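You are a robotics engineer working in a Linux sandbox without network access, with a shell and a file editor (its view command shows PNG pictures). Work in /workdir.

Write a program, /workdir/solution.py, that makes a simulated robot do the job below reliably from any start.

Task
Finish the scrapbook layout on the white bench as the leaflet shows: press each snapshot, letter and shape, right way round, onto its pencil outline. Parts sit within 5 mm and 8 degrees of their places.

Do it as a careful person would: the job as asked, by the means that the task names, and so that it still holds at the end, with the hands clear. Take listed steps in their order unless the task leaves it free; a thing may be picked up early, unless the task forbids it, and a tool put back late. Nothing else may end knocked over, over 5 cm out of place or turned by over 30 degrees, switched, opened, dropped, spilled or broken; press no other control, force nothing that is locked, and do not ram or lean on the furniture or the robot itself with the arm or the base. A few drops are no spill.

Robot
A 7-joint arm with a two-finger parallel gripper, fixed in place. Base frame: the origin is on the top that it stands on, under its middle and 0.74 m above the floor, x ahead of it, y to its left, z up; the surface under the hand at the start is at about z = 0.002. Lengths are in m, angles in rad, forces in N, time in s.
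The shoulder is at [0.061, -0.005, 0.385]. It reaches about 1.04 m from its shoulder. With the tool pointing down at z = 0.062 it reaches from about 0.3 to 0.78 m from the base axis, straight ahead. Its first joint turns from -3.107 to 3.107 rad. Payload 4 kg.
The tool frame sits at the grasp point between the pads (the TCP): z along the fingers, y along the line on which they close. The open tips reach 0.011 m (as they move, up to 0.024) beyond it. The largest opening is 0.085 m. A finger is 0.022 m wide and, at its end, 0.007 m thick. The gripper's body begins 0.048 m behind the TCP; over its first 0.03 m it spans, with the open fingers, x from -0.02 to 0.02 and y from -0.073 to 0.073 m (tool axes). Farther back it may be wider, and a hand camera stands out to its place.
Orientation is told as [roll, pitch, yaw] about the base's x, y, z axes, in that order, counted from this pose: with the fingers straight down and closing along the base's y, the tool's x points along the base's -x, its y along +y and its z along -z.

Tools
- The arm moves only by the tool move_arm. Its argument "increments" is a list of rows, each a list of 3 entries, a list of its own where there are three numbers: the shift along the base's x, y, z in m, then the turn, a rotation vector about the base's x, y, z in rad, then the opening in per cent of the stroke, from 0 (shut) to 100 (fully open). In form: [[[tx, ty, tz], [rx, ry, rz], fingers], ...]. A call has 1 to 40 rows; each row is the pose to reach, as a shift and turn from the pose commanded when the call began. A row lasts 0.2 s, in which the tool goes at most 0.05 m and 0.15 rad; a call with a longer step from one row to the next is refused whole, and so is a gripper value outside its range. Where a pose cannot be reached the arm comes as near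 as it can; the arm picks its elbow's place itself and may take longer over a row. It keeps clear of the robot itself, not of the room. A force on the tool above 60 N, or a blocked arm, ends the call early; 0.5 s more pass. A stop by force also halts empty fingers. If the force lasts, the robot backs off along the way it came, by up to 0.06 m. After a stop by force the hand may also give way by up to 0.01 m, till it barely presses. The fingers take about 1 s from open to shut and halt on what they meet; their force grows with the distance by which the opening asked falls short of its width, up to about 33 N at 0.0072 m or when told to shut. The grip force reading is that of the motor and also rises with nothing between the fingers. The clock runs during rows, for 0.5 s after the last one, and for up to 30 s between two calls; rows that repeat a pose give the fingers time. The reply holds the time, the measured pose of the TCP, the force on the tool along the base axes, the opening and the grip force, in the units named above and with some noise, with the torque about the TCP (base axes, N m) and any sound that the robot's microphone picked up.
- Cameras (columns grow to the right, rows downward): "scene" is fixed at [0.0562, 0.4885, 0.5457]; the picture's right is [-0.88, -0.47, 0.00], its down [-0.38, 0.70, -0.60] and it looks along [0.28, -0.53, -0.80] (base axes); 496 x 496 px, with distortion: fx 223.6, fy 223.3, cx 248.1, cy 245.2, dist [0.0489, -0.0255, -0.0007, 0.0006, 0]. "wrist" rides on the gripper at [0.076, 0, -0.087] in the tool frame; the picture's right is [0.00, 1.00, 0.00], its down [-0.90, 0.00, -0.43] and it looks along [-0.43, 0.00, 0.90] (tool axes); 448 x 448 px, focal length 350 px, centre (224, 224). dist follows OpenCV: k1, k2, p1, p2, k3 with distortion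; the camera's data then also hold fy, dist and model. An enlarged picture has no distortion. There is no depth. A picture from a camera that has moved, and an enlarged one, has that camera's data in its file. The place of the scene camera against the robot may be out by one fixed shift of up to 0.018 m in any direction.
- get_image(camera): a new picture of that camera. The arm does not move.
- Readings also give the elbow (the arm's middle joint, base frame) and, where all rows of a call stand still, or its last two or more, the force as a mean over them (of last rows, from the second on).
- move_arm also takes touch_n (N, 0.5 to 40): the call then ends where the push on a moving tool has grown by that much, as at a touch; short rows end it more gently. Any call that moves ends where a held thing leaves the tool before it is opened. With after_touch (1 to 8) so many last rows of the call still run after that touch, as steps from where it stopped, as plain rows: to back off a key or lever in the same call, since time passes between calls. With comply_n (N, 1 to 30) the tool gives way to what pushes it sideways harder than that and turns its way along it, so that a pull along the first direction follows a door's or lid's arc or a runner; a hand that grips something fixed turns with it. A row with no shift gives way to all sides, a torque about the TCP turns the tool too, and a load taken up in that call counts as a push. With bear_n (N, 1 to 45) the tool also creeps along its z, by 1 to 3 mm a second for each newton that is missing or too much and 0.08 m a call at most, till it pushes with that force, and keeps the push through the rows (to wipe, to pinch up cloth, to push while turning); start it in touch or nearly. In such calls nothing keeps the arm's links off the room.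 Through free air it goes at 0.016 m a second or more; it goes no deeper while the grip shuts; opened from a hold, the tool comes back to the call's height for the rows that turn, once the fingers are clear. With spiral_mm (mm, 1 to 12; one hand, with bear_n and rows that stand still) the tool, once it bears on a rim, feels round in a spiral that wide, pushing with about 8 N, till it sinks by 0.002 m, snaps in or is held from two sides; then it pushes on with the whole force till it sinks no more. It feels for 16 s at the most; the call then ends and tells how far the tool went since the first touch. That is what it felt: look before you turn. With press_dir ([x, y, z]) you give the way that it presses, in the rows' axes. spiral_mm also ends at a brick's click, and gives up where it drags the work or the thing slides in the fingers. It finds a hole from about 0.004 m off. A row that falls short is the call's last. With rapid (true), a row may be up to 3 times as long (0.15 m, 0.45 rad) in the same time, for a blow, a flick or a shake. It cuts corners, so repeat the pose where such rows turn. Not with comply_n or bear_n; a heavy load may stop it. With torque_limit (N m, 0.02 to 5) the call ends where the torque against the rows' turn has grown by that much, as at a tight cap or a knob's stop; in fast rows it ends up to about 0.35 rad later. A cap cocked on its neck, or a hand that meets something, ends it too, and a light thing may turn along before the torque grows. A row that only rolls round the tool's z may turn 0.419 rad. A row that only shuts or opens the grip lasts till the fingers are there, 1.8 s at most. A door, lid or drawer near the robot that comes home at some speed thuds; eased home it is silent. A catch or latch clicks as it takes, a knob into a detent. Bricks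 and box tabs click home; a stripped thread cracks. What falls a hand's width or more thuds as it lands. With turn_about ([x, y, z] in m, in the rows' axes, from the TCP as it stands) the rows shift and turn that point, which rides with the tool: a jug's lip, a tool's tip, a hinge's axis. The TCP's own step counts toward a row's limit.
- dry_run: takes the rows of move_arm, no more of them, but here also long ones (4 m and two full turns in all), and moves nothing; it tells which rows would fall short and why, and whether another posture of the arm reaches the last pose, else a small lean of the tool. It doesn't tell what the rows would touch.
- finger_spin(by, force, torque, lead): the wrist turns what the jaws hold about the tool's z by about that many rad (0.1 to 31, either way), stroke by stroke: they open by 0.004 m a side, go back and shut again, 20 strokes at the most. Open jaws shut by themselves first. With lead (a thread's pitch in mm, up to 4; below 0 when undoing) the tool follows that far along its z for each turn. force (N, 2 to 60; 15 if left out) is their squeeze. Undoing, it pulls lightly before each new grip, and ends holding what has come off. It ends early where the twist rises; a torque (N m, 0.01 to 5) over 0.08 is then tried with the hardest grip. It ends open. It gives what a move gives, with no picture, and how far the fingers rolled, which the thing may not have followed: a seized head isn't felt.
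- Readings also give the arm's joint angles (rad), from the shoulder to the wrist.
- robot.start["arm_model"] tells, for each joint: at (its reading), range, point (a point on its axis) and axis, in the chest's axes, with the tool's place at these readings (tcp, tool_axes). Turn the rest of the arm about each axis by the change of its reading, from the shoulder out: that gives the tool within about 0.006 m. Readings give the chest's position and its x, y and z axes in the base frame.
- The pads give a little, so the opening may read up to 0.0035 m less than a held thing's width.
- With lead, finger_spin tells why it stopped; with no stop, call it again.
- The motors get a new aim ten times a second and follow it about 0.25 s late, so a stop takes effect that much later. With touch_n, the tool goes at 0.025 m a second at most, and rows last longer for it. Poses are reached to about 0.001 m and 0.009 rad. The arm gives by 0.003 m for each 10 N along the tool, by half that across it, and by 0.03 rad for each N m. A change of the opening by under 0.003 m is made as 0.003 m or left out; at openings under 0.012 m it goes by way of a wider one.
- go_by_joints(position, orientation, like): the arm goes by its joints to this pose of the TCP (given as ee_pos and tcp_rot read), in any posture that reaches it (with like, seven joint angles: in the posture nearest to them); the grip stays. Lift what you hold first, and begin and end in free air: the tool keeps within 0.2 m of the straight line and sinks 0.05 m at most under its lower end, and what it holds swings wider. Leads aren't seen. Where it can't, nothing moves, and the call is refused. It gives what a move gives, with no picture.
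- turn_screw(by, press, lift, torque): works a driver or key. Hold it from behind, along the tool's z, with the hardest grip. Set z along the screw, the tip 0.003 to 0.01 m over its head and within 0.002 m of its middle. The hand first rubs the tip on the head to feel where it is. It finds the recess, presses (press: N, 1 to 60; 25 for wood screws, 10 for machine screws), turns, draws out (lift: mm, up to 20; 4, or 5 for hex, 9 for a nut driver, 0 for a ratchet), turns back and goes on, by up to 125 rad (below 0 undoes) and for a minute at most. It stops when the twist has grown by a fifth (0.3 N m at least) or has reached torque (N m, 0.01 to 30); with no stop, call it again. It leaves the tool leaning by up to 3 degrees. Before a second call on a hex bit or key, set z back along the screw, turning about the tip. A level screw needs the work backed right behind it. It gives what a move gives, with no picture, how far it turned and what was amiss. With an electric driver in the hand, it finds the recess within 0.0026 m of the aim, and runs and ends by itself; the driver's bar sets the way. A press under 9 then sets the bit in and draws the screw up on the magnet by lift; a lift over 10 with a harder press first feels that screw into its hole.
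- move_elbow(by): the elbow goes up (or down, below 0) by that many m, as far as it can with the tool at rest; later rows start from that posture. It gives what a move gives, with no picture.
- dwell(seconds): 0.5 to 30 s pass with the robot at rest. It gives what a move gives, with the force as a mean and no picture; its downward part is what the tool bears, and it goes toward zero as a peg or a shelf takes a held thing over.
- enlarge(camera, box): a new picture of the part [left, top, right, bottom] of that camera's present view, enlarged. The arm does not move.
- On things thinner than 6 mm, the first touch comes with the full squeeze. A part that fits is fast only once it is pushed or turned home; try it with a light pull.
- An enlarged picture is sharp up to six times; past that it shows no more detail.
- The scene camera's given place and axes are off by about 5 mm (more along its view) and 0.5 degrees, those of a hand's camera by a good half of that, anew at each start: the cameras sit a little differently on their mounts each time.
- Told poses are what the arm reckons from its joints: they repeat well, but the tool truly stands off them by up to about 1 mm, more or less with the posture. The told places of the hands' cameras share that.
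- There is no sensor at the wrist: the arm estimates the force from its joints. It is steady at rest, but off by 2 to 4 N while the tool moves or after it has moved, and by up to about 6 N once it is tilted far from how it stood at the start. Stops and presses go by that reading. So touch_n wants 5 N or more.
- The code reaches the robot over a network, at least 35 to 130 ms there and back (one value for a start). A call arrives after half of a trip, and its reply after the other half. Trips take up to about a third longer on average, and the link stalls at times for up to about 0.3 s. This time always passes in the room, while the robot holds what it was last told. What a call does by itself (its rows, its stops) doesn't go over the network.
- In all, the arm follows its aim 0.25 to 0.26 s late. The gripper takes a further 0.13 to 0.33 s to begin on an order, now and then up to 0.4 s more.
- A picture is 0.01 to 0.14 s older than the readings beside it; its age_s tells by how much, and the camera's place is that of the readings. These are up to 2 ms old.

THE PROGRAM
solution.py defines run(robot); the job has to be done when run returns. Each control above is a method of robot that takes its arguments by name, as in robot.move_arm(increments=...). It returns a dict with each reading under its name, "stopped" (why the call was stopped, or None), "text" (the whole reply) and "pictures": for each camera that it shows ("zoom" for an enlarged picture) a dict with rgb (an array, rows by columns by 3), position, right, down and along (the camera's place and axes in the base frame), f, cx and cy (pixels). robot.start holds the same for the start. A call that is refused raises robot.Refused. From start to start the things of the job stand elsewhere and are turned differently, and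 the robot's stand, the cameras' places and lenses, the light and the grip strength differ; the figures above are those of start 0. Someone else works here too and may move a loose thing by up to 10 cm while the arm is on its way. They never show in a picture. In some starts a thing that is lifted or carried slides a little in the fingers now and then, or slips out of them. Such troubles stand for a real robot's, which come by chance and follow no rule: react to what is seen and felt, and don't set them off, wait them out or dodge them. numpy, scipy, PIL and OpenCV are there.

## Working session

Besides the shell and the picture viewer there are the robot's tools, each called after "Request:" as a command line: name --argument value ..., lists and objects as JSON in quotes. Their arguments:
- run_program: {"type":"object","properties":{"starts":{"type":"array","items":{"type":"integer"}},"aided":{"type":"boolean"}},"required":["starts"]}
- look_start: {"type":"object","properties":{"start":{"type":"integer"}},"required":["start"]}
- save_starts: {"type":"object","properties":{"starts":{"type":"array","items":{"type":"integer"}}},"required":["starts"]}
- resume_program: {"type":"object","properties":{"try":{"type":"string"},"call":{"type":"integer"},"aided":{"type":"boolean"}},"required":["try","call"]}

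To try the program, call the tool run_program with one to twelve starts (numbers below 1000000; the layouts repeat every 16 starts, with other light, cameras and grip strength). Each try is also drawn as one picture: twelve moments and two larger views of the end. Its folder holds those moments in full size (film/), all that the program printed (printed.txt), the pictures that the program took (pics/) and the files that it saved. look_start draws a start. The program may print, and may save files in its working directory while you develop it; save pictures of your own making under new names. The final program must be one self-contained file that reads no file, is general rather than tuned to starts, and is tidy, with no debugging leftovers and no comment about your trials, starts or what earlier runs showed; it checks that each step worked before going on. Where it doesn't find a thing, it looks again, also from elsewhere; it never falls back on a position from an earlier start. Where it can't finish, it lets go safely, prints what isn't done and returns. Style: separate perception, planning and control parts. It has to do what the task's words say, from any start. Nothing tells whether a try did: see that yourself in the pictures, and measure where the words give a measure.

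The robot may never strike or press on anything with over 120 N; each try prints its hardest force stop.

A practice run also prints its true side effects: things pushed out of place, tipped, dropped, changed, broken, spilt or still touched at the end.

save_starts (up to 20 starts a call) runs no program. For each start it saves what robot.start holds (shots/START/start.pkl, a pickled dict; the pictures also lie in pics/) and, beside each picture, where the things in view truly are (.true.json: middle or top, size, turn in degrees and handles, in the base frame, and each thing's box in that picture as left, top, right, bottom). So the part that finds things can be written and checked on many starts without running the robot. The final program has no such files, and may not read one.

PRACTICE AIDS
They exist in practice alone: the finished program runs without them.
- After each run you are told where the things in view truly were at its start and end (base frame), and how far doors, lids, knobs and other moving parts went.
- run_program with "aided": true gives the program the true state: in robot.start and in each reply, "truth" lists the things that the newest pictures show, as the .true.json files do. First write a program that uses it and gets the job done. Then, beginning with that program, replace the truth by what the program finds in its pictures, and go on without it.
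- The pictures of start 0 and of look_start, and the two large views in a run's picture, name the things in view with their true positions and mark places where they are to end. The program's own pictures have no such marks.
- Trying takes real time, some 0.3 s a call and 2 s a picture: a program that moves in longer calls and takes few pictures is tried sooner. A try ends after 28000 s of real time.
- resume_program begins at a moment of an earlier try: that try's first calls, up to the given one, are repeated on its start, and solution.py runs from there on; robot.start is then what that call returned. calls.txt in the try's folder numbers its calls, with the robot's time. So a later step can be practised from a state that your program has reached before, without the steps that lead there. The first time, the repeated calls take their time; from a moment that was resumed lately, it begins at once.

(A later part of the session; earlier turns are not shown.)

View /workdir/v/a.png

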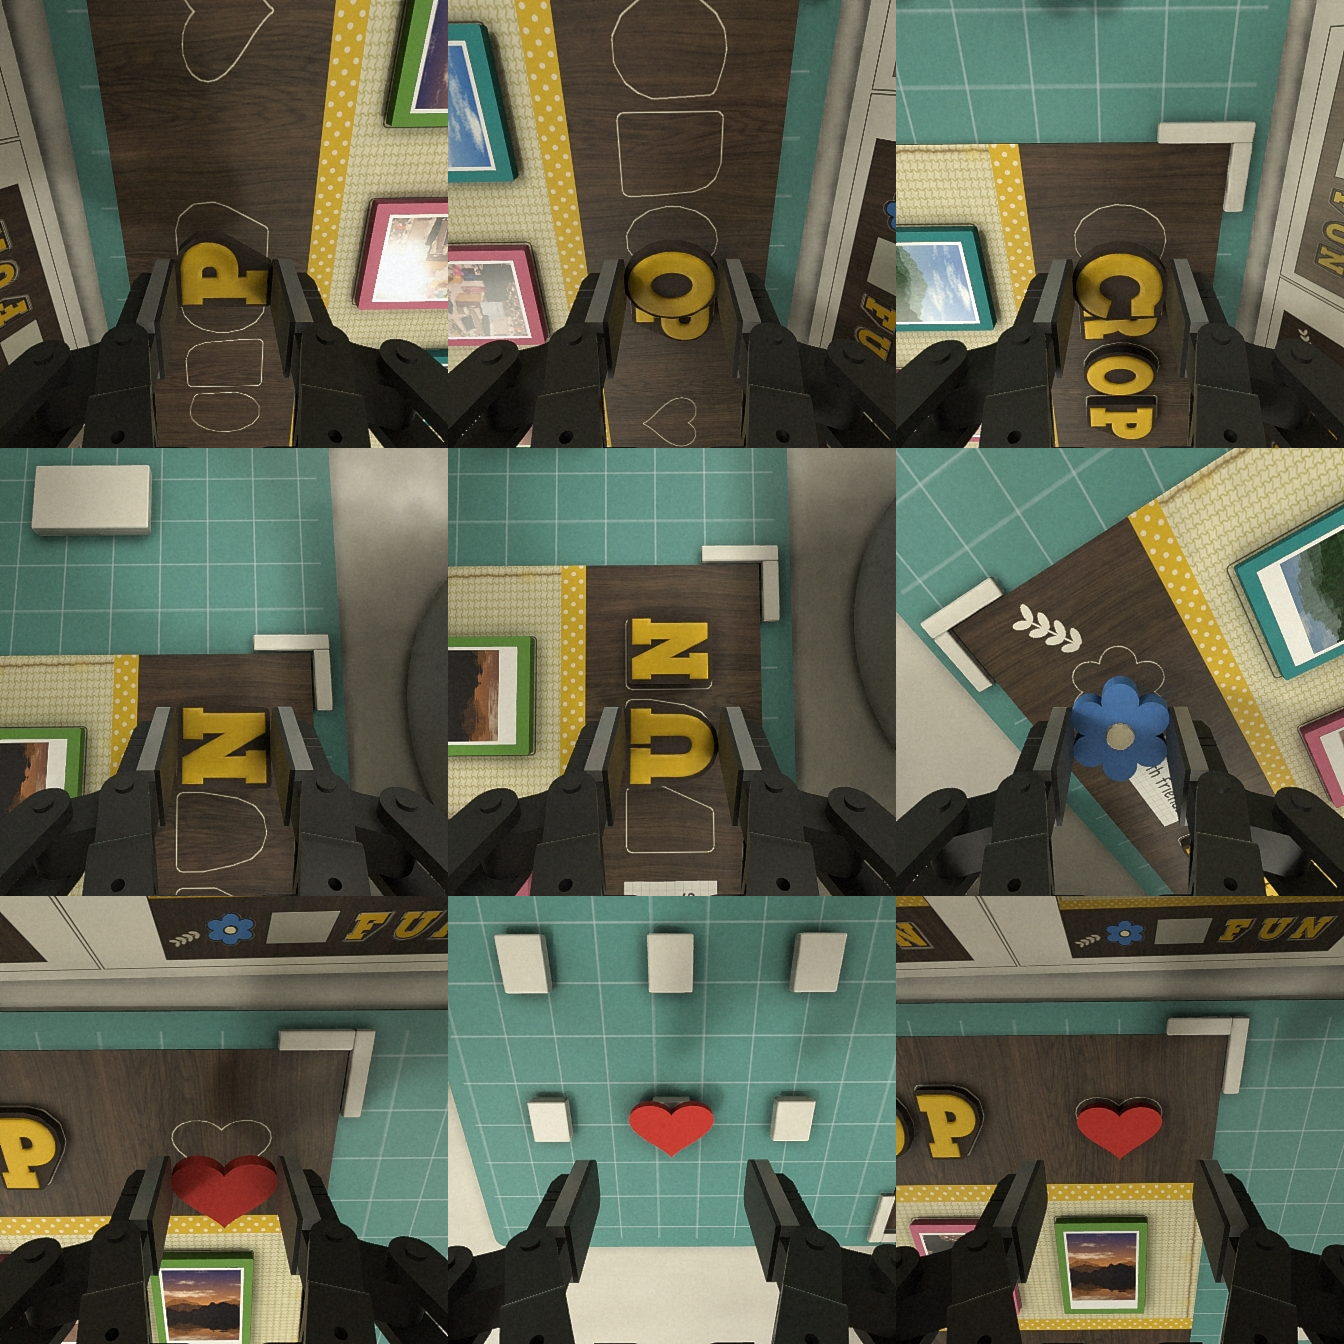

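```bash
cd /workdir && ls && cat build.sh && cat src/a_shapes.py src/b_perception.py
```

```text
build.sh
dev
pics
runs
shots
solution.py
src
start0
v
#!/bin/sh
cd /workdir
cat src/a_shapes.py src/b_perception.py src/c_planning.py src/d_control.py src/e_job.py > solution.py
[ "$1" = dev ] && cat dev/log.py >> solution.py
python3 -m py_compile solution.py && rm -rf __pycache__ && wc -l solution.py
"""Finish the scrapbook layout: lay and press each part onto its pencil outline.

The file has five parts: what the things look like, perception, planning, control, and the job.
Lengths are in m and angles in rad, except where a drawing is given in mm.

A flat thing's pose is [x, y, z, yaw]: the middle of its face, and the direction of its u axis
(to the right as one reads it; v is up).  The hand's pose is [x, y, z, yaw, lean]: the TCP, a turn
about the vertical, and a lean about the closing axis that raises the camera's side.
"""
import itertools
from collections import namedtuple
from dataclasses import dataclass, field

import cv2
import numpy as np
from scipy.ndimage import gaussian_filter1d, map_coordinates
from scipy.optimize import least_squares
from scipy.spatial.transform import Rotation

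MM = 0.001
TURN = 2 * np.pi


class Setback(Exception):
    """A step did not work; the message says what was seen or felt."""


class Obstacle(Setback):
    """The hand met something that was not known to be there."""


def wrapped(angle, period=TURN):
    return (angle + period / 2) % period - period / 2


def turned(points, angle):
    c, s = np.cos(angle), np.sin(angle)
    return np.asarray(points, float) @ np.array([[c, s], [-s, c]])


def to_base(pose, points):
    """Points (u, v) on a flat thing, as (x, y, z) in the base frame."""
    xy = turned(points, pose[3]) + pose[:2]
    return np.concatenate([xy, np.full(xy.shape[:-1] + (1,), pose[2])], axis=-1)


def to_local(pose, points):
    """Points in the base frame, as (u, v) on a flat thing."""
    return turned(np.asarray(points)[..., :2] - pose[:2], -pose[3])


def raised(pose, height):
    result = np.array(pose, float)
    result[2] += height
    return result


# ======================================================================================
# What the things look like
# ======================================================================================

def polygon(text):
    return MM * np.array([point.split(",") for point in text.split()], float)


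def box(left, bottom, right, top):
    return MM * np.array([[left, bottom], [right, bottom], [right, top], [left, top]], float)


def oval(width, height):
    angles = np.linspace(0, TURN, 40, endpoint=False)
    return MM / 2 * np.column_stack([width * np.cos(angles), height * np.sin(angles)])


def petals(radius):
    """Six round petals of this radius (mm), one of them pointing up."""
    angles = np.linspace(0, TURN, 96, endpoint=False)
    aside = wrapped(angles - TURN / 4, TURN / 6)
    reach = 14.5 * np.cos(aside) + np.sqrt(radius ** 2 - (14.5 * np.sin(aside)) ** 2)
    return MM * reach[:, None] * np.column_stack([np.cos(angles), np.sin(angles)])


def mirrored(right_half):
    return np.vstack([right_half, right_half[-2:0:-1] * [-1, 1]])


def hull(points, margin):
    """The convex hull of the points, grown by a margin (mm)."""
    cloud = (points[:, None] + oval(2 * margin, 2 * margin)).reshape(-1, 2) / MM
    ring = cv2.approxPolyDP(cv2.convexHull(cloud.astype(np.float32)), 0.1, True)
    return MM * ring[:, 0].astype(float)


def border_points(rings, spacing):
    """Points along the borders of an area (its outer ring, then its holes), and normals out of it."""
    points, normals = [], []
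    for index, ring in enumerate(rings):
        anticlockwise = cv2.contourArea((ring / MM).astype(np.float32), oriented=True) > 0
        sign = 1 if anticlockwise == (index == 0) else -1
        for start, side in zip(ring, np.roll(ring, -1, axis=0) - ring):
            length = np.linalg.norm(side)
            count = max(1, round(length / spacing))
            points += [start + side * (k + 0.5) / count for k in range(count)]
            normals += [sign * np.array([side[1], -side[0]]) / length] * count
    return np.array(points), np.array(normals)


# A tint turns a colour picture into a grey one in which the wanted colour is bright.
def tint(red, green, blue):
    return lambda rgb: rgb @ np.array([red, green, blue], np.float32)


def whiteness(rgb):
    return rgb.min(axis=-1)


YELLOW, RED, BLUE, GREEN = tint(0.5, 0.5, -1), tint(1, -1, 0), tint(-1, 0, 1), tint(0, 1, -1)
LIGHT, DARK = tint(0.5, 0.4, 0.1), tint(-0.5, -0.4, -0.1)

# Within `region`, the area `bright` stands out in the tint.  Both are lists of rings.
Patch = namedtuple("Patch", "tint bright region")
# Places where the tint drops along the normal or, for a drawn line, peaks.
Edges = namedtuple("Edges", "tint points normals is_line")
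# The fingers close through `centre`, along the direction `angle`, on this width.
Grip = namedtuple("Grip", "angle centre width penalty")


@dataclass(eq=False)
class Figure:
    """A flat thing as the cameras see it."""
    name: str
    patches: list
    edges: list
    symmetry: int = 1

    @property
    def radius(self):
        return max(np.linalg.norm(ring, axis=1).max() for p in self.patches for ring in p.region)


@dataclass(eq=False)
class Part(Figure):
    place: np.ndarray = None      # the middle of its pencil outline on the sheet
    outline: np.ndarray = None    # that outline, about its middle
    rim: np.ndarray = None        # the part's own footprint
    thickness: float = 0.006
    grips: list = field(default_factory=list)


def edges_of(colour, rings, spacing=1.2 * MM, is_line=False):
    return Edges(colour, *border_points(rings, spacing), is_line)


def grip(degrees, u, v, width, penalty=0.0):
    return Grip(np.radians(degrees), MM * np.array([u, v]), MM * width, penalty)


def snapshot(name, colour, u):
    """A photo with a white border, wide at the bottom, in a coloured frame."""
    frame, border, photo = box(-28, -41, 28, 41), box(-23, -35, 23, 35), box(-21.5, -26.2, 21.5, 33.5)
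    patches = [Patch(colour, [frame, border], [frame, photo]), Patch(whiteness, [border, photo], [frame])]
    return Part(f"{name} snapshot", patches, [edges_of(whiteness, [border], 2 * MM)],
                place=MM * np.array([u, 0]), outline=box(-29, -42, 29, 42), rim=frame,
                grips=[grip(0, 0, 0, 56), grip(0, 0, 18, 56, 0.5), grip(0, 0, -18, 56, 0.5)])


def letter(name, place, grip_u, grip_v, *glyph, symmetry=1):
    """A yellow glyph on a dark foam base.  Taken by its top and bottom, it fits between neighbours."""
    base = hull(glyph[0], 2)
    width = np.ptp(base[:, 0]) / MM
    return Part(f"letter {name}", [Patch(YELLOW, list(glyph), [base])], [edges_of(YELLOW, glyph)], symmetry,
                place=MM * np.array(place), outline=hull(glyph[0], 3), rim=base, thickness=0.007,
                grips=[grip(90, grip_u, 0, 40), grip(0, 0, grip_v, width, 1.0)])


def shape(name, colour, place, rings, outline, grips, symmetry=1):
    return Part(name, [Patch(colour, rings, [hull(rings[0], 3)])], [edges_of(colour, rings[:1])], symmetry,
                place=MM * np.array(place), outline=outline, rim=rings[0], grips=grips)


SNAPSHOTS = [snapshot("green", GREEN, 88), snapshot("pink", RED, 0), snapshot("teal", BLUE, -88)]

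TITLE = [
    letter("P", (11.4, 106.7), -5, 6,
           polygon("-13.4,18 -13.4,9.2 -10.4,9.2 -10.4,-9.2 -13.4,-9.2 -13.4,-18 1.5,-18 1.5,-9.2 -1.1,-9.2 "
                   "-1.1,-5.9 5.7,-5.1 8.1,-4.1 10.6,-2.1 12.1,0.2 13.3,4.1 13.5,7.8 12.7,11.1 9.7,15.1 "
                   "5,17.6 2.3,18"),
           polygon("-1.1,9.1 1.6,9 3.3,7.9 3.8,5.5 2.9,3.9 0.8,3.1 -1.1,3.1")),
    letter("O", (-28.3, 106.7), 0, 0, oval(29, 36), oval(11.8, 17.2), symmetry=2),
    letter("R", (-68.3, 106.7), -4, -5,
           polygon("-14.4,18 -14.4,9.2 -11.5,9.2 -11.5,-9.2 -14.4,-9.2 -14.4,-18 0.1,-18 0.1,-9.2 -2.4,-9.2 "
                   "-2.4,-4.8 0.5,-5.1 1.8,-6.5 3.7,-18 14.4,-18 14.4,-8.8 11.7,-8.8 10.6,-3.8 9.4,-1.5 "
                   "12.2,2.6 12.9,6.1 12.4,10.7 10.6,14.2 8.1,16.4 4.3,17.9"),
           polygon("-2.4,9.1 0.8,9.1 2.5,8.5 3.4,7.2 3.1,5.1 1,4 -2.4,4")),
    letter("C", (-108.3, 106.7), 0.5, -1,
           polygon("-0.4,18 -3.5,17.3 -6.3,16 -10.8,11.9 -12.4,9.2 -13.8,5.5 -14.5,-1.4 -12.9,-8 -11.1,-11.5 "
                   "-9.3,-13.7 -6.6,-15.8 -4,-17.1 -1.2,-17.8 1.7,-18 6.3,-16.8 9.9,-14.4 13,-10.4 14.4,-6.1 "
                   "6.2,-3.5 4.8,-6.2 2.8,-8 0,-8.5 -1.7,-8 -3.9,-5.9 -5.2,-3 -5.6,0.6 -4.9,4 -2.8,7.2 "
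                   "-1.4,8.2 0.6,8.6 3.5,7.8 6,4.9 13.4,4.9 13.4,14.8 8.5,14.8 4.8,17.3")),
]

SUBTITLE = [
    letter("N", (108.3, -106.7), 0, 10,
           polygon("-14.4,18 -14.4,9.2 -12.2,9.2 -12.2,-9.2 -14.4,-9.2 -14.4,-18 -2.2,-18 -2.2,-9.2 -4.4,-9.2 "
                   "-4.4,-0.4 4.7,-18 12.3,-18 12.3,9.2 14.4,9.2 14.4,18 2.2,18 2.2,9.2 4.4,9.2 4.4,0.4 -4.7,18")),
    letter("U", (68.3, -106.7), 0, 12,
           polygon("-14.4,18 -14.4,9.2 -11.9,9.2 -11.8,-5.3 -11,-8.9 -9.6,-12.1 -6.7,-15.6 -3.2,-17.5 0.7,-18 "
                   "5.5,-16.6 9.4,-13 11.6,-7.7 12.2,-3.7 12.2,9.2 14.4,9.2 14.4,18 0.9,18 0.9,9.2 3.8,9.2 "
                   "3.9,-3.5 3,-7.2 1.8,-8.1 -0.4,-8.3 -2.4,-7.1 -3.4,-3.8 -3.4,9.2 -0.9,9.2 -0.9,18")),
    letter("F", (28.4, -106.7), -4, 9,
           polygon("-12.4,18 -12.4,8.5 -9.5,8.5 -9.5,-9.2 -12.4,-9.2 -12.4,-18 2.4,-18 2.4,-9.2 -0.6,-9.2 "
                   "-0.6,-4.9 5.4,-4.9 5.4,4 12.4,4 12.4,18"),
           box(-0.6, 4.5, 3.6, 8.4)),
]

SHAPES = [
    shape("flower", BLUE, (-89.6, -106.7), [petals(7.5), oval(12, 12)], petals(8.2),
          [grip(degrees, 0, 0, 40) for degrees in (0, 60, 120)], symmetry=6),
    shape("heart", RED, (99.4, 104.3),
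          [mirrored(polygon("0,-15.3 2.3,-12.8 4.1,-11.2 13.6,-4.4 17.8,-0.7 19.6,1.2 21.3,4.1 21.9,7.1 21.3,9.9 "
                            "20,12 16.7,14.1 13.6,15.1 10.1,15.3 6.7,14.7 4.2,13.7 1.7,12 0,10.2"))],
          mirrored(polygon("0,-16.1 2.4,-13.9 6.3,-10.5 14.2,-4.9 17.6,-2 19.9,0.4 21.7,3.2 22.7,7 22.1,9.9 "
                           "20.2,12.8 17.5,14.6 13.9,15.8 9.6,15.9 6,15.3 3.4,14 0,11.5")),
          [grip(0, 0, 7, 44), grip(90, 0, 0, 30.6, 0.6)]),
]

STEPS = [SNAPSHOTS, TITLE, SUBTITLE, SHAPES]    # steps 2 to 5 of the leaflet; step 1 is the sheet
PARTS = [part for step in STEPS for part in step]
LETTERS = TITLE + SUBTITLE


def layout_sheet():
    """Dark paper with a light band across it and a white card, on a teal mat."""
    paper, band, card = box(-152.4, -152.4, 152.4, 152.4), box(-152.4, -66, 152.4, 66), box(-56.6, -129, -0.6, -85)
    with_mat = box(-180, -152.4, 180, 152.4)
    patches = [Patch(LIGHT, [band, card], [with_mat]), Patch(RED, [paper], [with_mat])]
    edges = [edges_of(LIGHT, [band], 6 * MM), edges_of(LIGHT, [card], 3 * MM)]
    edges += [edges_of(DARK if part in SNAPSHOTS else LIGHT, [part.outline + part.place], 4 * MM, is_line=True)
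              for part in PARTS]
    return Figure("layout sheet", patches, edges)


SHEET = layout_sheet()


# ======================================================================================
# Perception
# ======================================================================================

Sighting = namedtuple("Sighting", "pose likeness edge_share")
Trace = namedtuple("Trace", "view points normals pixels tried")


def camera_axes(picture):
    return Rotation.from_matrix(np.column_stack([picture["right"], picture["down"], picture["along"]])).as_matrix()


class View:
    """A picture with its camera, which sits at `mount` (a shift and a turn) from the point `anchor`."""

    def __init__(self, picture, anchor, mount=np.zeros(6)):
        self.rgb = picture["rgb"].astype(np.float32)
        self.told_axes = camera_axes(picture)
        self.anchor = np.array(anchor, float)
        self.focal = np.array([picture["f"], picture.get("fy", picture["f"])])
        self.middle = np.array([picture["cx"], picture["cy"]]) - 0.5
        self.radial = picture.get("dist", (0, 0))[:2]
        self.set_mount(mount)

    def set_mount(self, mount):
        self.position = self.anchor + self.told_axes @ mount[:3]
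        self.axes = self.told_axes @ Rotation.from_rotvec(mount[3:]).as_matrix()

    def project(self, points):
        """The pixels (column, row) of points; those far out of view land off the picture."""
        local = (points - self.position) @ self.axes
        plane = local[..., :2] / np.maximum(local[..., 2:], MM)
        square = np.minimum((plane ** 2).sum(axis=-1, keepdims=True), 2.5)
        plane = plane * (1 + self.radial[0] * square + self.radial[1] * square ** 2)
        return np.clip(plane * self.focal + self.middle, -1e4, 1e4)

    def ground(self, pixels, height):
        """Where the rays of pixels meet a level plane (for pictures without distortion)."""
        rays = np.column_stack([(pixels - self.middle) / self.focal, np.ones(len(pixels))]) @ self.axes.T
        return self.position + rays * (height - self.position[2]) / rays[:, 2:]

    def holds(self, pixels):
        return ((pixels >= 1) & (pixels <= np.array(self.rgb.shape[1::-1]) - 2)).all(axis=-1)

    def pixel_size(self, point):
        return np.linalg.norm(point[:3] - self.position) / self.focal[0]

    def from_above(self, pose, half, cell):
        """The plane round a pose as if seen from straight above, and which cells the picture covers."""
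        ticks = cell * np.arange(-round(half / cell), round(half / cell) + 1)
        pixels = self.project(to_base(pose, np.dstack(np.meshgrid(ticks, ticks)))).astype(np.float32)
        smooth = cv2.GaussianBlur(self.rgb, (0, 0), max(0.4, 0.4 * cell / self.pixel_size(pose)))
        return cv2.remap(smooth, pixels, None, cv2.INTER_LINEAR, borderMode=cv2.BORDER_REPLICATE), self.holds(pixels)


def stencil(rings, angle, half, cell):
    """An area, turned by an angle, drawn on the grid of `View.from_above`."""
    fine, size = 4, 2 * round(half / cell) + 1
    canvas = np.zeros((fine * size, fine * size), np.uint8)
    rings = [np.round(16 * (fine * (turned(ring, angle) / cell + size / 2) - 0.5)).astype(np.int32) for ring in rings]
    cv2.fillPoly(canvas, rings, 255, shift=4)
    return cv2.resize(canvas, (size, size), interpolation=cv2.INTER_AREA).astype(np.float32) / 255


def correlation(grey, patch, angle, half, cell):
    """How well a patch matches a tinted plan at each cell.  Faint matches count for less."""
    weight = stencil(patch.region, angle, half, cell)
    weight /= weight.sum()
    pattern = cv2.GaussianBlur(stencil(patch.bright, angle, half, cell), (0, 0), 0.7)
    pattern -= (weight * pattern).sum()
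    pattern /= np.sqrt((weight * pattern ** 2).sum())
    spread = cv2.filter2D(grey * grey, -1, weight) - cv2.filter2D(grey, -1, weight) ** 2
    return cv2.filter2D(grey, -1, weight * pattern) / np.sqrt(np.maximum(spread, 0) + 8.0 ** 2)


def search(view, figure, centre, span, cell, count=3):
    """The likeliest poses of a figure within `span` of a point, as (score, pose), the best first."""
    radius = figure.radius
    frame = np.append(centre[:3], 0.0)
    plan, covered = view.from_above(frame, span + radius, cell)
    greys = [patch.tint(plan) for patch in figure.patches]
    period = TURN / figure.symmetry
    steps = 2 * int(np.ceil(period * radius / (5 * max(cell, MM))))
    best, best_angle = np.full(covered.shape, -1.0), np.zeros(covered.shape)
    for angle in period * np.arange(steps) / steps:
        score = np.mean([correlation(grey, patch, angle, radius, cell)
                         for grey, patch in zip(greys, figure.patches)], axis=0)
        best_angle[score > best] = angle
        best = np.maximum(best, score)
    rows, columns = cell * (np.indices(best.shape) - len(best) // 2)
    best[~covered | (np.maximum(abs(rows), abs(columns)) > span)] = -1
    found = []
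    for _ in range(count):
        peak = np.unravel_index(best.argmax(), best.shape)
        found.append((best[peak], frame + [columns[peak], rows[peak], 0, best_angle[peak]]))
        best[np.hypot(rows - rows[peak], columns - columns[peak]) < radius / 2] = -1
    return found


def likeness(view, figure, pose, cell):
    """How well the picture matches a figure at just this pose; 1 is perfect."""
    plan, _ = view.from_above(pose, figure.radius, cell)
    middle = len(plan) // 2
    return np.mean([correlation(patch.tint(plan), patch, 0.0, figure.radius, cell)[middle, middle]
                    for patch in figure.patches])


def trace(view, edges, pose, reach):
    """Look across each edge of a model, within `reach`, for where the picture has it."""
    blur = max(view.pixel_size(pose), reach / 8)
    step = blur / 2
    offsets = step * np.arange(-np.ceil(reach / step) - 4, np.ceil(reach / step) + 5)
    pixels = view.project(to_base(pose, edges.points[:, None] + offsets[:, None] * edges.normals[:, None]))
    tried = view.holds(pixels).all(axis=1)
    grey = cv2.GaussianBlur(edges.tint(view.rgb), (0, 0), 0.7)
    profiles = map_coordinates(grey, [pixels[..., 1], pixels[..., 0]], order=1, mode="nearest")
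    response = -gaussian_filter1d(profiles, 2.0, axis=1, order=2 if edges.is_line else 1, mode="nearest")
    index = (response * (1 - 0.5 * (offsets / reach) ** 2) * (abs(offsets) <= reach))[:, 1:-1].argmax(axis=1) + 1
    before, peak, after = (response[np.arange(len(index)), index + k] for k in (-1, 0, 1))
    found = tried & (peak >= np.maximum(before, after) * 0.97) & (peak > max(0.3, 0.2 * np.percentile(peak, 75)))
    shift = offsets[index] + step * np.clip((after - before) / (2 * (2 * peak - before - after) + 1e-6), -1, 1)
    seen = view.project(to_base(pose, edges.points + shift[:, None] * edges.normals))
    return Trace(view, edges.points[found], edges.normals[found], seen[found], tried.sum())


def misfit(traces, pose):
    """How far each traced edge lies from the model's, along its normal."""
    return np.concatenate([((to_local(pose, t.view.ground(t.pixels, pose[2])) - t.points) * t.normals).sum(axis=1)
                           for t in traces])


def edge_share(traces, pose, tolerance):
    return (abs(misfit(traces, pose)) < tolerance).sum() / max(1, sum(t.tried for t in traces))


def fit(view, figure, pose, reaches, height_doubt=0.01):
    """Refine a pose until the figure's edges lie on the picture's; also the share of them that do."""
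    height = pose[2]
    for reach in reaches:
        traces = [trace(view, edges, pose, reach) for edges in figure.edges]
        if sum(len(t.points) for t in traces) < 12:
            return pose, 0.0
        pose = least_squares(lambda p: np.append(misfit(traces, p) / (reach / 5), (p[2] - height) / height_doubt),
                             pose, loss="cauchy", x_scale=[MM, MM, MM, 0.02]).x
    return pose, edge_share(traces, pose, max(0.5 * MM, view.pixel_size(pose)))


def best_sighting(view, part, guess, span):
    """The best fit of a part near a guess.  Of poses that look the same, it is the one nearest the guess."""
    _, rough = search(view, part, guess, span, part.radius / 25, count=1)[0]
    sightings = []
    for flip in (0, np.pi) if part.symmetry == 1 else (0,):
        pose, share = fit(view, part, rough + [0, 0, 0, flip], (3 * MM, 1.5 * MM, 0.8 * MM))
        pose[3] = guess[3] + wrapped(pose[3] - guess[3], TURN / part.symmetry)
        sightings.append(Sighting(pose, likeness(view, part, pose, 0.5 * MM), share))
    return max(sightings, key=lambda s: s.likeness + 0.005 * np.cos(s.pose[3] - guess[3]))


def measure_part(view, part, guess, span):
    """The part's exact pose near a guess in a close picture, or None if it is not there."""
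    seen = best_sighting(view, part, guess, span)
    if seen.likeness < 0.65 or seen.edge_share < 0.65 or abs(seen.pose[2] - guess[2]) > 0.02:
        return None
    if part in LETTERS and seen.likeness < 0.95:
        rivals = (best_sighting(view, other, seen.pose, 5 * MM) for other in LETTERS if other is not part)
        if any(rival.likeness > seen.likeness for rival in rivals):
            return None
    return seen.pose


def measure_sheet(view, guess, span, height_doubt=0.01):
    """The sheet's pose near a guess, or None if its band and outlines are not to be seen there."""
    _, rough = search(view, SHEET, guess, span, 4 * MM, count=1)[0]
    fits = [fit(view, SHEET, rough + [0, 0, 0, flip], (10 * MM, 4 * MM, 2 * MM), height_doubt) for flip in (0, np.pi)]
    pose, share = max(fits, key=lambda result: result[1])
    return pose if share > 0.55 else None


def calibrate(views, sheet, mount):
    """The sheet's pose and the hand camera's true mount, from pictures taken from several sides.

    The sheet's height is kept.  The share of its edges that then agree is given too.
    """
    traces = []
    for view in views:
        own, _ = fit(view, SHEET, sheet, (10 * MM, 4 * MM, 2 * MM))
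        traces += [trace(view, edges, own, 1.5 * MM) for edges in SHEET.edges]
    guess = np.append(sheet, mount)
    doubt = np.array([0.1, 0.1, 0.01 * MM, 1.0] + [4 * MM] * 3 + [0.01] * 3)

    def residuals(values):
        for view in views:
            view.set_mount(values[4:])
        return np.append(misfit(traces, values[:4]) / MM, (values - guess) / doubt)

    values = least_squares(residuals, guess, loss="soft_l1", x_scale=MM).x
    residuals(values)
    return values[:4], values[4:], edge_share(traces, values[:4], MM)
```

```bash
cd /workdir && cat src/c_planning.py src/d_control.py
```

```text
# ======================================================================================
# Planning
# ======================================================================================

STROKE = 0.085                                  # the gripper's largest opening
FINGER_WIDTH, FINGER_THICKNESS = 22 * MM, 8 * MM
FINGER_GAP = 6 * MM                             # between an open finger and the part
TIP_LIFT = 1.2 * MM                             # of the fingertips over a gripped part's foot
CARRY_HEIGHT = 28 * MM                          # of a carried part's foot over the sheet
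CLOSE_LOOK = 0.055                              # how far the hand backs off from a part to see it
LEANS = (0.0, 0.1, 0.2, 0.3, 0.4, 0.5, 0.6, 0.7, 0.8, -0.1, -0.2, -0.3)

# In the tool frame: the camera, its line of sight, the wrist's centre, and balls that enclose the hand.
CAMERA, SIGHT, WRIST = np.array([0.076, 0, -0.087]), np.array([-0.43, 0, 0.903]), np.array([0, 0, -0.31])
HAND_BALLS = np.array([[0, side * 0.03, 0.01, 0.016] for side in (-1, 1)]
                      + [[0, side * 0.048, depth, 0.02] for side in (-1, 1) for depth in (-0.045, -0.075)]
                      + [[0.082, side * 0.033, -0.098, 0.022] for side in (-1, 0, 1)]
                      + [[0, 0, depth, 0.048] for depth in (-0.11, -0.17, -0.24, -0.31)])

# A way to hold a part: the hand's yaw is the part's plus `twist`.
Hold = namedtuple("Hold", "grip twist lean")
# A way to move a part: the hold, and the whole turns that the hand adds on the way.
Plan = namedtuple("Plan", "hold extra_turn")


def lifted(hand, height):
    return hand + np.array([0, 0, height, 0, 0])


def on_hand(hands, points):
    """Points of the tool frame in the base frame; an array (hands..., points, 3)."""
    x, y, z, yaw, lean = np.moveaxis(np.asarray(hands)[..., None], -2, 0)
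    a, b, c = (np.atleast_2d(points) * [-1, 1, -1]).T
    ahead, up = a * np.cos(lean) + c * np.sin(lean), c * np.cos(lean) - a * np.sin(lean)
    return np.stack([x + ahead * np.cos(yaw) - b * np.sin(yaw), y + ahead * np.sin(yaw) + b * np.cos(yaw), z + up], -1)


def hand_with(tool_point, point, yaw, lean):
    """The hand's pose that puts a point of the tool frame on a point of the base frame."""
    return np.append(point[:3] - on_hand(np.array([0, 0, 0, yaw, lean]), tool_point)[0], [yaw, lean])


def backed_off(hand, distance):
    return np.append(on_hand(hand, [0, 0, -distance])[0], hand[3:])


def lowest_corner(opening, lean):
    """The fingertips' lowest point in the tool frame.  They swing forward on their links as they shut."""
    link, hinge = 0.0572, 0.006
    swing = np.sqrt(link ** 2 - (opening / 2 - hinge) ** 2) - np.sqrt(link ** 2 - (STROKE / 2 - hinge) ** 2)
    return np.array([-np.sign(lean) * FINGER_WIDTH / 2, 0, 0.0113 + swing])


def gripping(part, pose, hold):
    """The hand's pose that holds a part, with the middle of the pads' contact on the grip's centre."""
    yaw, slope = pose[3] + hold.twist, np.tan(max(abs(hold.lean), 0.01))
    corner_to_middle = np.sign(hold.lean) * np.clip(5 * MM / 3 * (1 / slope - slope), 0, FINGER_WIDTH / 2)
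    corner = to_base(raised(pose, TIP_LIFT - part.thickness), hold.grip.centre)
    corner[:2] += turned([corner_to_middle, 0], yaw)
    return hand_with(lowest_corner(hold.grip.width, hold.lean), corner, yaw, hold.lean)


def poking(point, yaw, lean):
    """The hand's pose whose shut fingertips just touch a point."""
    return hand_with(lowest_corner(0, lean), point, yaw, lean)


def aligned(hand, held, goal):
    """The hand's pose that brings a held part over its goal, at the same height."""
    turn = wrapped(goal[3] - held[3])
    return np.concatenate([goal[:2] + turned(hand[:2] - held[:2], turn), hand[2:] + [0, turn, 0]])


def is_near(pose, goal, limits):
    """Whether a flat thing is within limits of a goal: sideways, in height, and in its turn."""
    errors = np.linalg.norm((pose - goal)[:2]), abs(pose[2] - goal[2]), abs(wrapped(pose[3] - goal[3]))
    return np.less(errors, limits).all()


def outline_pose(sheet, part):
    """The pose of a part that lies on its outline."""
    return np.append(to_base(raised(sheet, part.thickness), part.place), sheet[3])


def ending(pose, goal, plan):
    """The goal, with its yaw counted on from the part's present one as the plan turns it."""
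    return np.append(goal[:3], pose[3] + wrapped(goal[3] - pose[3]) + plan.extra_turn)


def wrist_roll(hands, shoulder):
    """Roughly the angle of the arm's last joint."""
    x, y, _ = np.moveaxis(on_hand(hands, WRIST)[..., 0, :] - shoulder, -1, 0)
    return hands[..., 3] + np.pi - np.arctan2(y, x)


def finger_room(pose, grip, level, obstacles):
    """How far the open fingers stay from the obstacles (points x, y, top) that rise above a level."""
    along, across = abs(turned(to_local(pose, obstacles[obstacles[:, 2] > level]) - grip.centre, -grip.angle)).T
    half = (FINGER_GAP + FINGER_THICKNESS) / 2
    return np.maximum(abs(along - grip.width / 2 - half) - half, across - FINGER_WIDTH / 2).min(initial=1.0)


class Bench:
    """What is known of the bench: the sheet, where each part was last seen, and the room for the hand."""

    def __init__(self, shoulder):
        self.shoulder = shoulder
        self.sheet = None
        self.poses = {}
        self.risers = []

    def goal(self, part):
        return outline_pose(self.sheet, part)

    def in_front_of_leaflet(self, point):
        u, v = to_local(self.sheet, point)
        return v < 0.215 or abs(u) > 0.4

    def note_risers(self):
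        """Parts that lie high at first rest on small blocks, which stay behind."""
        self.risers = [to_base(raised(pose, -part.thickness - MM), border_points([box(-9, -9, 9, 9)], 3 * MM)[0])
                       for part, pose in self.poses.items() if pose[2] - part.thickness > self.sheet[2] + 3 * MM]

    def obstacles(self, but):
        """Points (x, y, top) round everything on the bench but one part."""
        bracket = border_points([box(153, 125, 159, 159)], 3 * MM)[0]
        brackets = np.vstack([leg * [u, v] for leg in (bracket, bracket[:, ::-1]) for u in (-1, 1) for v in (-1, 1)])
        parts = [to_base(pose, border_points([part.rim], 3 * MM)[0])
                 for part, pose in self.poses.items() if part is not but]
        return np.vstack([to_base(raised(self.sheet, 5 * MM), brackets), *self.risers, *parts])

    def parts_on_outline(self, part):
        """The other parts that lie on a part's outline."""
        ring = (hull(part.rim, 0.5) / MM).astype(np.float32)

        def covers(other):
            rim = to_local(self.goal(part), to_base(self.poses[other], hull(other.rim, 0.5))) / MM
            return cv2.intersectConvexConvex(ring, rim.astype(np.float32))[0] > 0
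        return [other for other in self.poses if other is not part and covers(other)]

    def strain(self, hands):
        """By how much (m) hand poses break the arm's limits or enter the things around; 0 if they are fine."""
        span = np.linalg.norm(on_hand(hands, WRIST)[..., 0, :] - self.shoulder, axis=-1)
        breaches = [0.252 - span, span - 0.70, 0.1 * (abs(wrist_roll(hands, self.shoulder)) - 3.0)]
        centres, radii = on_hand(hands, HAND_BALLS[:, :3]), HAND_BALLS[:, 3]
        x, y, z = np.moveaxis(centres, -1, 0)
        depths = [np.minimum.reduce([0.13 - x, y + 0.12, 0.24 - y, 0.10 - z])]          # the robot's stand
        if self.sheet is not None:
            (u, v), height = np.moveaxis(to_local(self.sheet, centres), -1, 0), z - self.sheet[2]
            leaflet = np.minimum.reduce([0.89 * (v - 0.16) - 0.45 * height, 0.28 - height, 0.32 - abs(u)])
            depths += [leaflet, v - 0.37, u - 0.53]                                     # and the two walls
        breaches += [(depth + radii).max(axis=-1) for depth in depths]
        return np.maximum(breaches, 0).sum(axis=0)

    def effort(self, hands, now):
        """A cost for hand poses: breaches, a wound-up wrist, and the turn from the present pose."""
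        wound = np.maximum(abs(wrist_roll(hands, self.shoulder)) - 1.8, 0)
        return 1000 * self.strain(hands) + 0.6 * wound ** 2 + 0.03 * abs(hands[..., 3] - now[3])

    def route(self, start, end):
        """Hand poses from one to another: a straight line, bowed outward or upward where it has to be."""
        share = np.linspace(0, 1, 31)[:, None]
        line = start + share * (end - start)
        outward = on_hand(line[len(line) // 2], WRIST)[0, :2] - self.shoulder[:2]
        bows = np.array([[*(out * outward / np.linalg.norm(outward)), up, 0, 0]
                         for out in 0.02 * np.arange(-6, 13) for up in (0, 0.02, 0.04, 0.08, 0.12, 0.2)])
        paths = line + np.sin(np.pi * share) * bows[:, None]
        costs = 1000 * self.strain(paths).mean(axis=1) + np.linalg.norm(bows * [1, 1, 3, 0, 0], axis=1)
        return paths[costs.argmin()]

    def free_route(self, start, end):
        """A route for the empty hand.  Where the direct one is tight, the hand turns high over the sheet."""
        routes = [self.route(start, end)]
        if self.sheet is not None:
            leave, arrive = (np.append(raised(self.sheet, 0.2)[:3], [hand[3], 0]) for hand in (start, end))
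            routes.append(np.vstack([self.route(*leg) for leg in ((start, leave), (leave, arrive), (arrive, end))]))
        return min(routes, key=lambda path: max(self.strain(path).sum(), 0.01))

    def viewpoint(self, point, distance, now, unlike=()):
        """A hand pose that sees a point steeply from a distance, from another side than the yaws `unlike`."""
        hands = np.array([hand_with(CAMERA + distance * SIGHT, point, yaw, lean)
                          for yaw in np.arange(-9, 3, 0.2) for lean in LEANS])
        costs = self.effort(hands, now) + 2 * (hands[:, 4] - 0.3) ** 2
        for yaw in unlike:
            costs += 5 * (abs(wrapped(hands[:, 3] - yaw)) < 1.3)
        return hands[costs.argmin()]

    def touch_pose(self, point, now):
        """A hand pose that touches a point with the shut fingertips, leaning as little as may be."""
        hands = np.array([poking(point, yaw, lean) for yaw in now[3] + np.arange(-30, 31) / 5 for lean in LEANS])
        costs = self.effort(hands, now) + 1000 * self.strain(lifted(hands, 0.025))
        costs += np.maximum(hands[:, 4], -3 * hands[:, 4]) + 0.5 * abs(hands[:, 3] - now[3])
        return hands[costs.argmin()]

    def carrying(self, part, pose, hold):
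        """The hand's pose that holds a part over a pose, at the height for carrying."""
        level = max(self.sheet[2] + CARRY_HEIGHT + part.thickness, pose[2] + 0.012)
        return gripping(part, raised(pose, level - pose[2]), hold)

    def plans(self, part, goal, now, failed=()):
        """The ways to move a part to a goal that the arm can reach and the fingers have room for, best first."""
        pose, obstacles = self.poses[part], self.obstacles(but=part)
        ranked = []
        for grip in part.grips:
            room = min(finger_room(end, grip, end[2] - part.thickness + 2 * MM, obstacles) for end in (pose, goal))
            crowding = np.clip(1.5 - room / (2 * MM), 0, 6)
            twists = wrapped(pose[3] + grip.angle - np.pi / 2) - pose[3] + np.pi * np.arange(-3, 2)
            for twist, lean, extra_turn in itertools.product(twists, LEANS, (0, -TURN, TURN)):
                plan = Plan(Hold(grip, twist, lean), extra_turn)
                hands = [hand for end in (pose, ending(pose, goal, plan))
                         for hand in (gripping(part, end, plan.hold), self.carrying(part, end, plan.hold))]
                hands = np.array(hands + [backed_off(hands[0], CLOSE_LOOK)])
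                if self.strain(hands).max() < 2 * MM:
                    cost = grip.penalty + crowding + max(lean, -3 * lean) + self.effort(hands, now).max()
                    cost += sum(0.2 + 0.5 * (hold.lean == lean) for hold in failed
                                if hold.grip is grip and abs(hold.twist - twist) < 0.1)
                    ranked.append((cost + 0.2 * abs(extra_turn), plan))
        return [plan for _, plan in sorted(ranked, key=lambda entry: entry[0])]

    def whole_path(self, part, goal, plan):
        """The hand's way from taking a part to setting it down."""
        ends = self.poses[part], ending(self.poses[part], goal, plan)
        low = [gripping(part, end, plan.hold) for end in ends]
        return np.vstack([low[0], self.route(*[self.carrying(part, end, plan.hold) for end in ends]), low[1]])

    def free_spots(self, part):
        """Upright poses for a part on the mat beside the sheet, clear of everything, the nearest first."""
        obstacles = self.obstacles(but=part)
        spots = [np.append(to_base(raised(self.sheet, part.thickness - MM), [side * u, v]), self.sheet[3])
                 for side in (-1, 1) for u in np.arange(0.20, 0.37, 0.02) for v in np.arange(-0.12, 0.11, 0.02)]
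        room = [np.linalg.norm(obstacles[:, :2] - spot[:2], axis=1).min() - part.radius for spot in spots]
        ranked = sorted(zip(room, spots), key=lambda entry: np.linalg.norm((entry[1] - self.poses[part])[:2])
                        - 30 * min(entry[0], 12 * MM))
        return [spot for space, spot in ranked if space > 0]


# ======================================================================================
# Control
# ======================================================================================

class Arm:
    """Moves the hand along paths and works the fingers.  `hand` is the pose that was last commanded."""

    ROW_TURN = 0.11
    ROWS_PER_CALL = 24          # so that no call turns by half a turn

    def __init__(self, robot):
        self.robot = robot
        self.reading = robot.start
        self.shoulder = np.add(robot.start["chest position"], robot.start["arm_model"]["point"][1])
        self.opening = STROKE
        self.hand, self.roll = self.measured()

    def measured(self):
        """The hand's pose, its yaw counted as the last joint is wound, and its stray roll."""
        roll, lean, yaw = self.reading["tcp_rot"]
        hand = np.array([*self.reading["ee_pos"], yaw, lean])
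        hand[3] += TURN * np.round((self.reading["joint angles"][6] - wrist_roll(hand, self.shoulder)) / TURN)
        return hand, roll

    @property
    def width(self):
        return self.reading["gripper_width"]

    @property
    def is_gripping(self):
        return self.reading["grasp_force"] > 1.0 and self.width > 0.015

    def _rows(self, hands):
        now = Rotation.from_euler("ZYX", [*self.hand[3:], self.roll])
        return [[(hand[:3] - self.hand[:3]).tolist(),
                 (Rotation.from_euler("ZY", hand[3:]) * now.inv()).as_rotvec().tolist(),
                 100 * self.opening / STROKE] for hand in hands]

    def _spaced(self, path, step):
        """Poses along a path from the present one, a row apart."""
        path = np.vstack([self.hand, path])
        legs = np.diff(path, axis=0)
        lengths = np.maximum(np.linalg.norm(legs[:, :3], axis=1) / step,
                             np.linalg.norm(legs[:, 3:], axis=1) / self.ROW_TURN)
        marks = np.append(0, np.cumsum(lengths + 1e-9))
        stops = np.linspace(0, marks[-1], int(np.ceil(marks[-1])) + 1)[1:]
        return np.column_stack([np.interp(stops, marks, column) for column in path.T])

    def _send(self, hands, **options):
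        """Run one call; tell why it ended early, if it did."""
        try:
            self.reading = self.robot.move_arm(increments=self._rows(hands), **options)
        except self.robot.Refused as refusal:
            raise Setback(f"a move was refused: {refusal}") from refusal
        measured, roll = self.measured()
        error = measured - hands[-1]
        error[3] = wrapped(error[3])
        trouble = self.reading["stopped"]
        if not trouble and (np.linalg.norm(error[:3]) > 6 * MM or abs(error[3:]).max() > 0.05):
            trouble = "the arm fell short of its pose"
        trust = 1.0 if trouble else 0.3
        self.hand, self.roll = hands[-1] + trust * error, trust * roll
        return trouble

    def follow(self, path, step=0.035, opening=None):
        """Move along a path of hand poses, and settle at its end."""
        self.opening = self.opening if opening is None else min(opening, STROKE)
        hands = self._spaced(path, step)
        hands = np.vstack([hands, hands[-1]])
        for chunk in np.array_split(hands, np.ceil(len(hands) / self.ROWS_PER_CALL)):
            trouble = self._send(chunk)
            if trouble:
                raise Setback(trouble)

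    def feel_towards(self, hand, force):
        """Move slowly toward a pose; True if a touch of this force ended the move."""
        return bool(self._send(self._spaced([hand], 3 * MM), touch_n=force))

    def stay(self, rows=3):
        """Hold still; the upward force on the tool."""
        self._send(np.tile(self.hand, (rows, 1)))
        return self.reading.get("mean force", self.reading["ft_force"])[2]

    def set_fingers(self, opening):
        """Open or close the fingers, and wait until they stand still."""
        self.opening = float(np.clip(opening, 0, STROKE))
        for _ in range(3):
            self.stay()
            if abs(self.width - self.opening) < 2.5 * MM or (self.is_gripping and self.width > self.opening):
                return

    def can_follow(self, path):
        """Whether the arm reaches every pose of a path; nothing moves."""
        hands = self._spaced(path, 0.04)
        hands = hands[np.unique(np.linspace(0, len(hands) - 1, 40).round().astype(int))]
        try:
            return "every row is in reach" in self.robot.dry_run(increments=self._rows(hands))["text"]
        except self.robot.Refused:
            return False


class Cameras:
    """Takes pictures.  The hand camera's place is reckoned from the TCP, so that it agrees with the fingers."""

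    def __init__(self, robot, arm):
        self.robot, self.arm = robot, arm
        picture = robot.start["pictures"]["wrist"]
        lever = camera_axes(picture).T @ (picture["position"] - np.array(robot.start["ee_pos"]))
        self.mount = np.append(lever, np.zeros(3))

    def scene(self):
        picture = self.robot.get_image(camera="scene")["pictures"]["scene"]
        return View(picture, picture["position"])

    def hand(self):
        picture = self.robot.get_image(camera="wrist")["pictures"]["wrist"]
        return View(picture, self.arm.reading["ee_pos"], self.mount)

    def enlarged(self, view, point, radius):
        """A new, enlarged picture of a point in the hand camera's present view."""
        size = min(view.rgb.shape[:2])
        half = int(np.clip(radius / view.pixel_size(point), size / 12, size / 2))
        column, row = np.clip(view.project(point[:3]), half, size - half).astype(int).tolist()
        reply = self.robot.enlarge(camera="wrist", box=[column - half, row - half, column + half, row + half])
        return View(reply["pictures"]["zoom"], view.anchor, self.mount)
```

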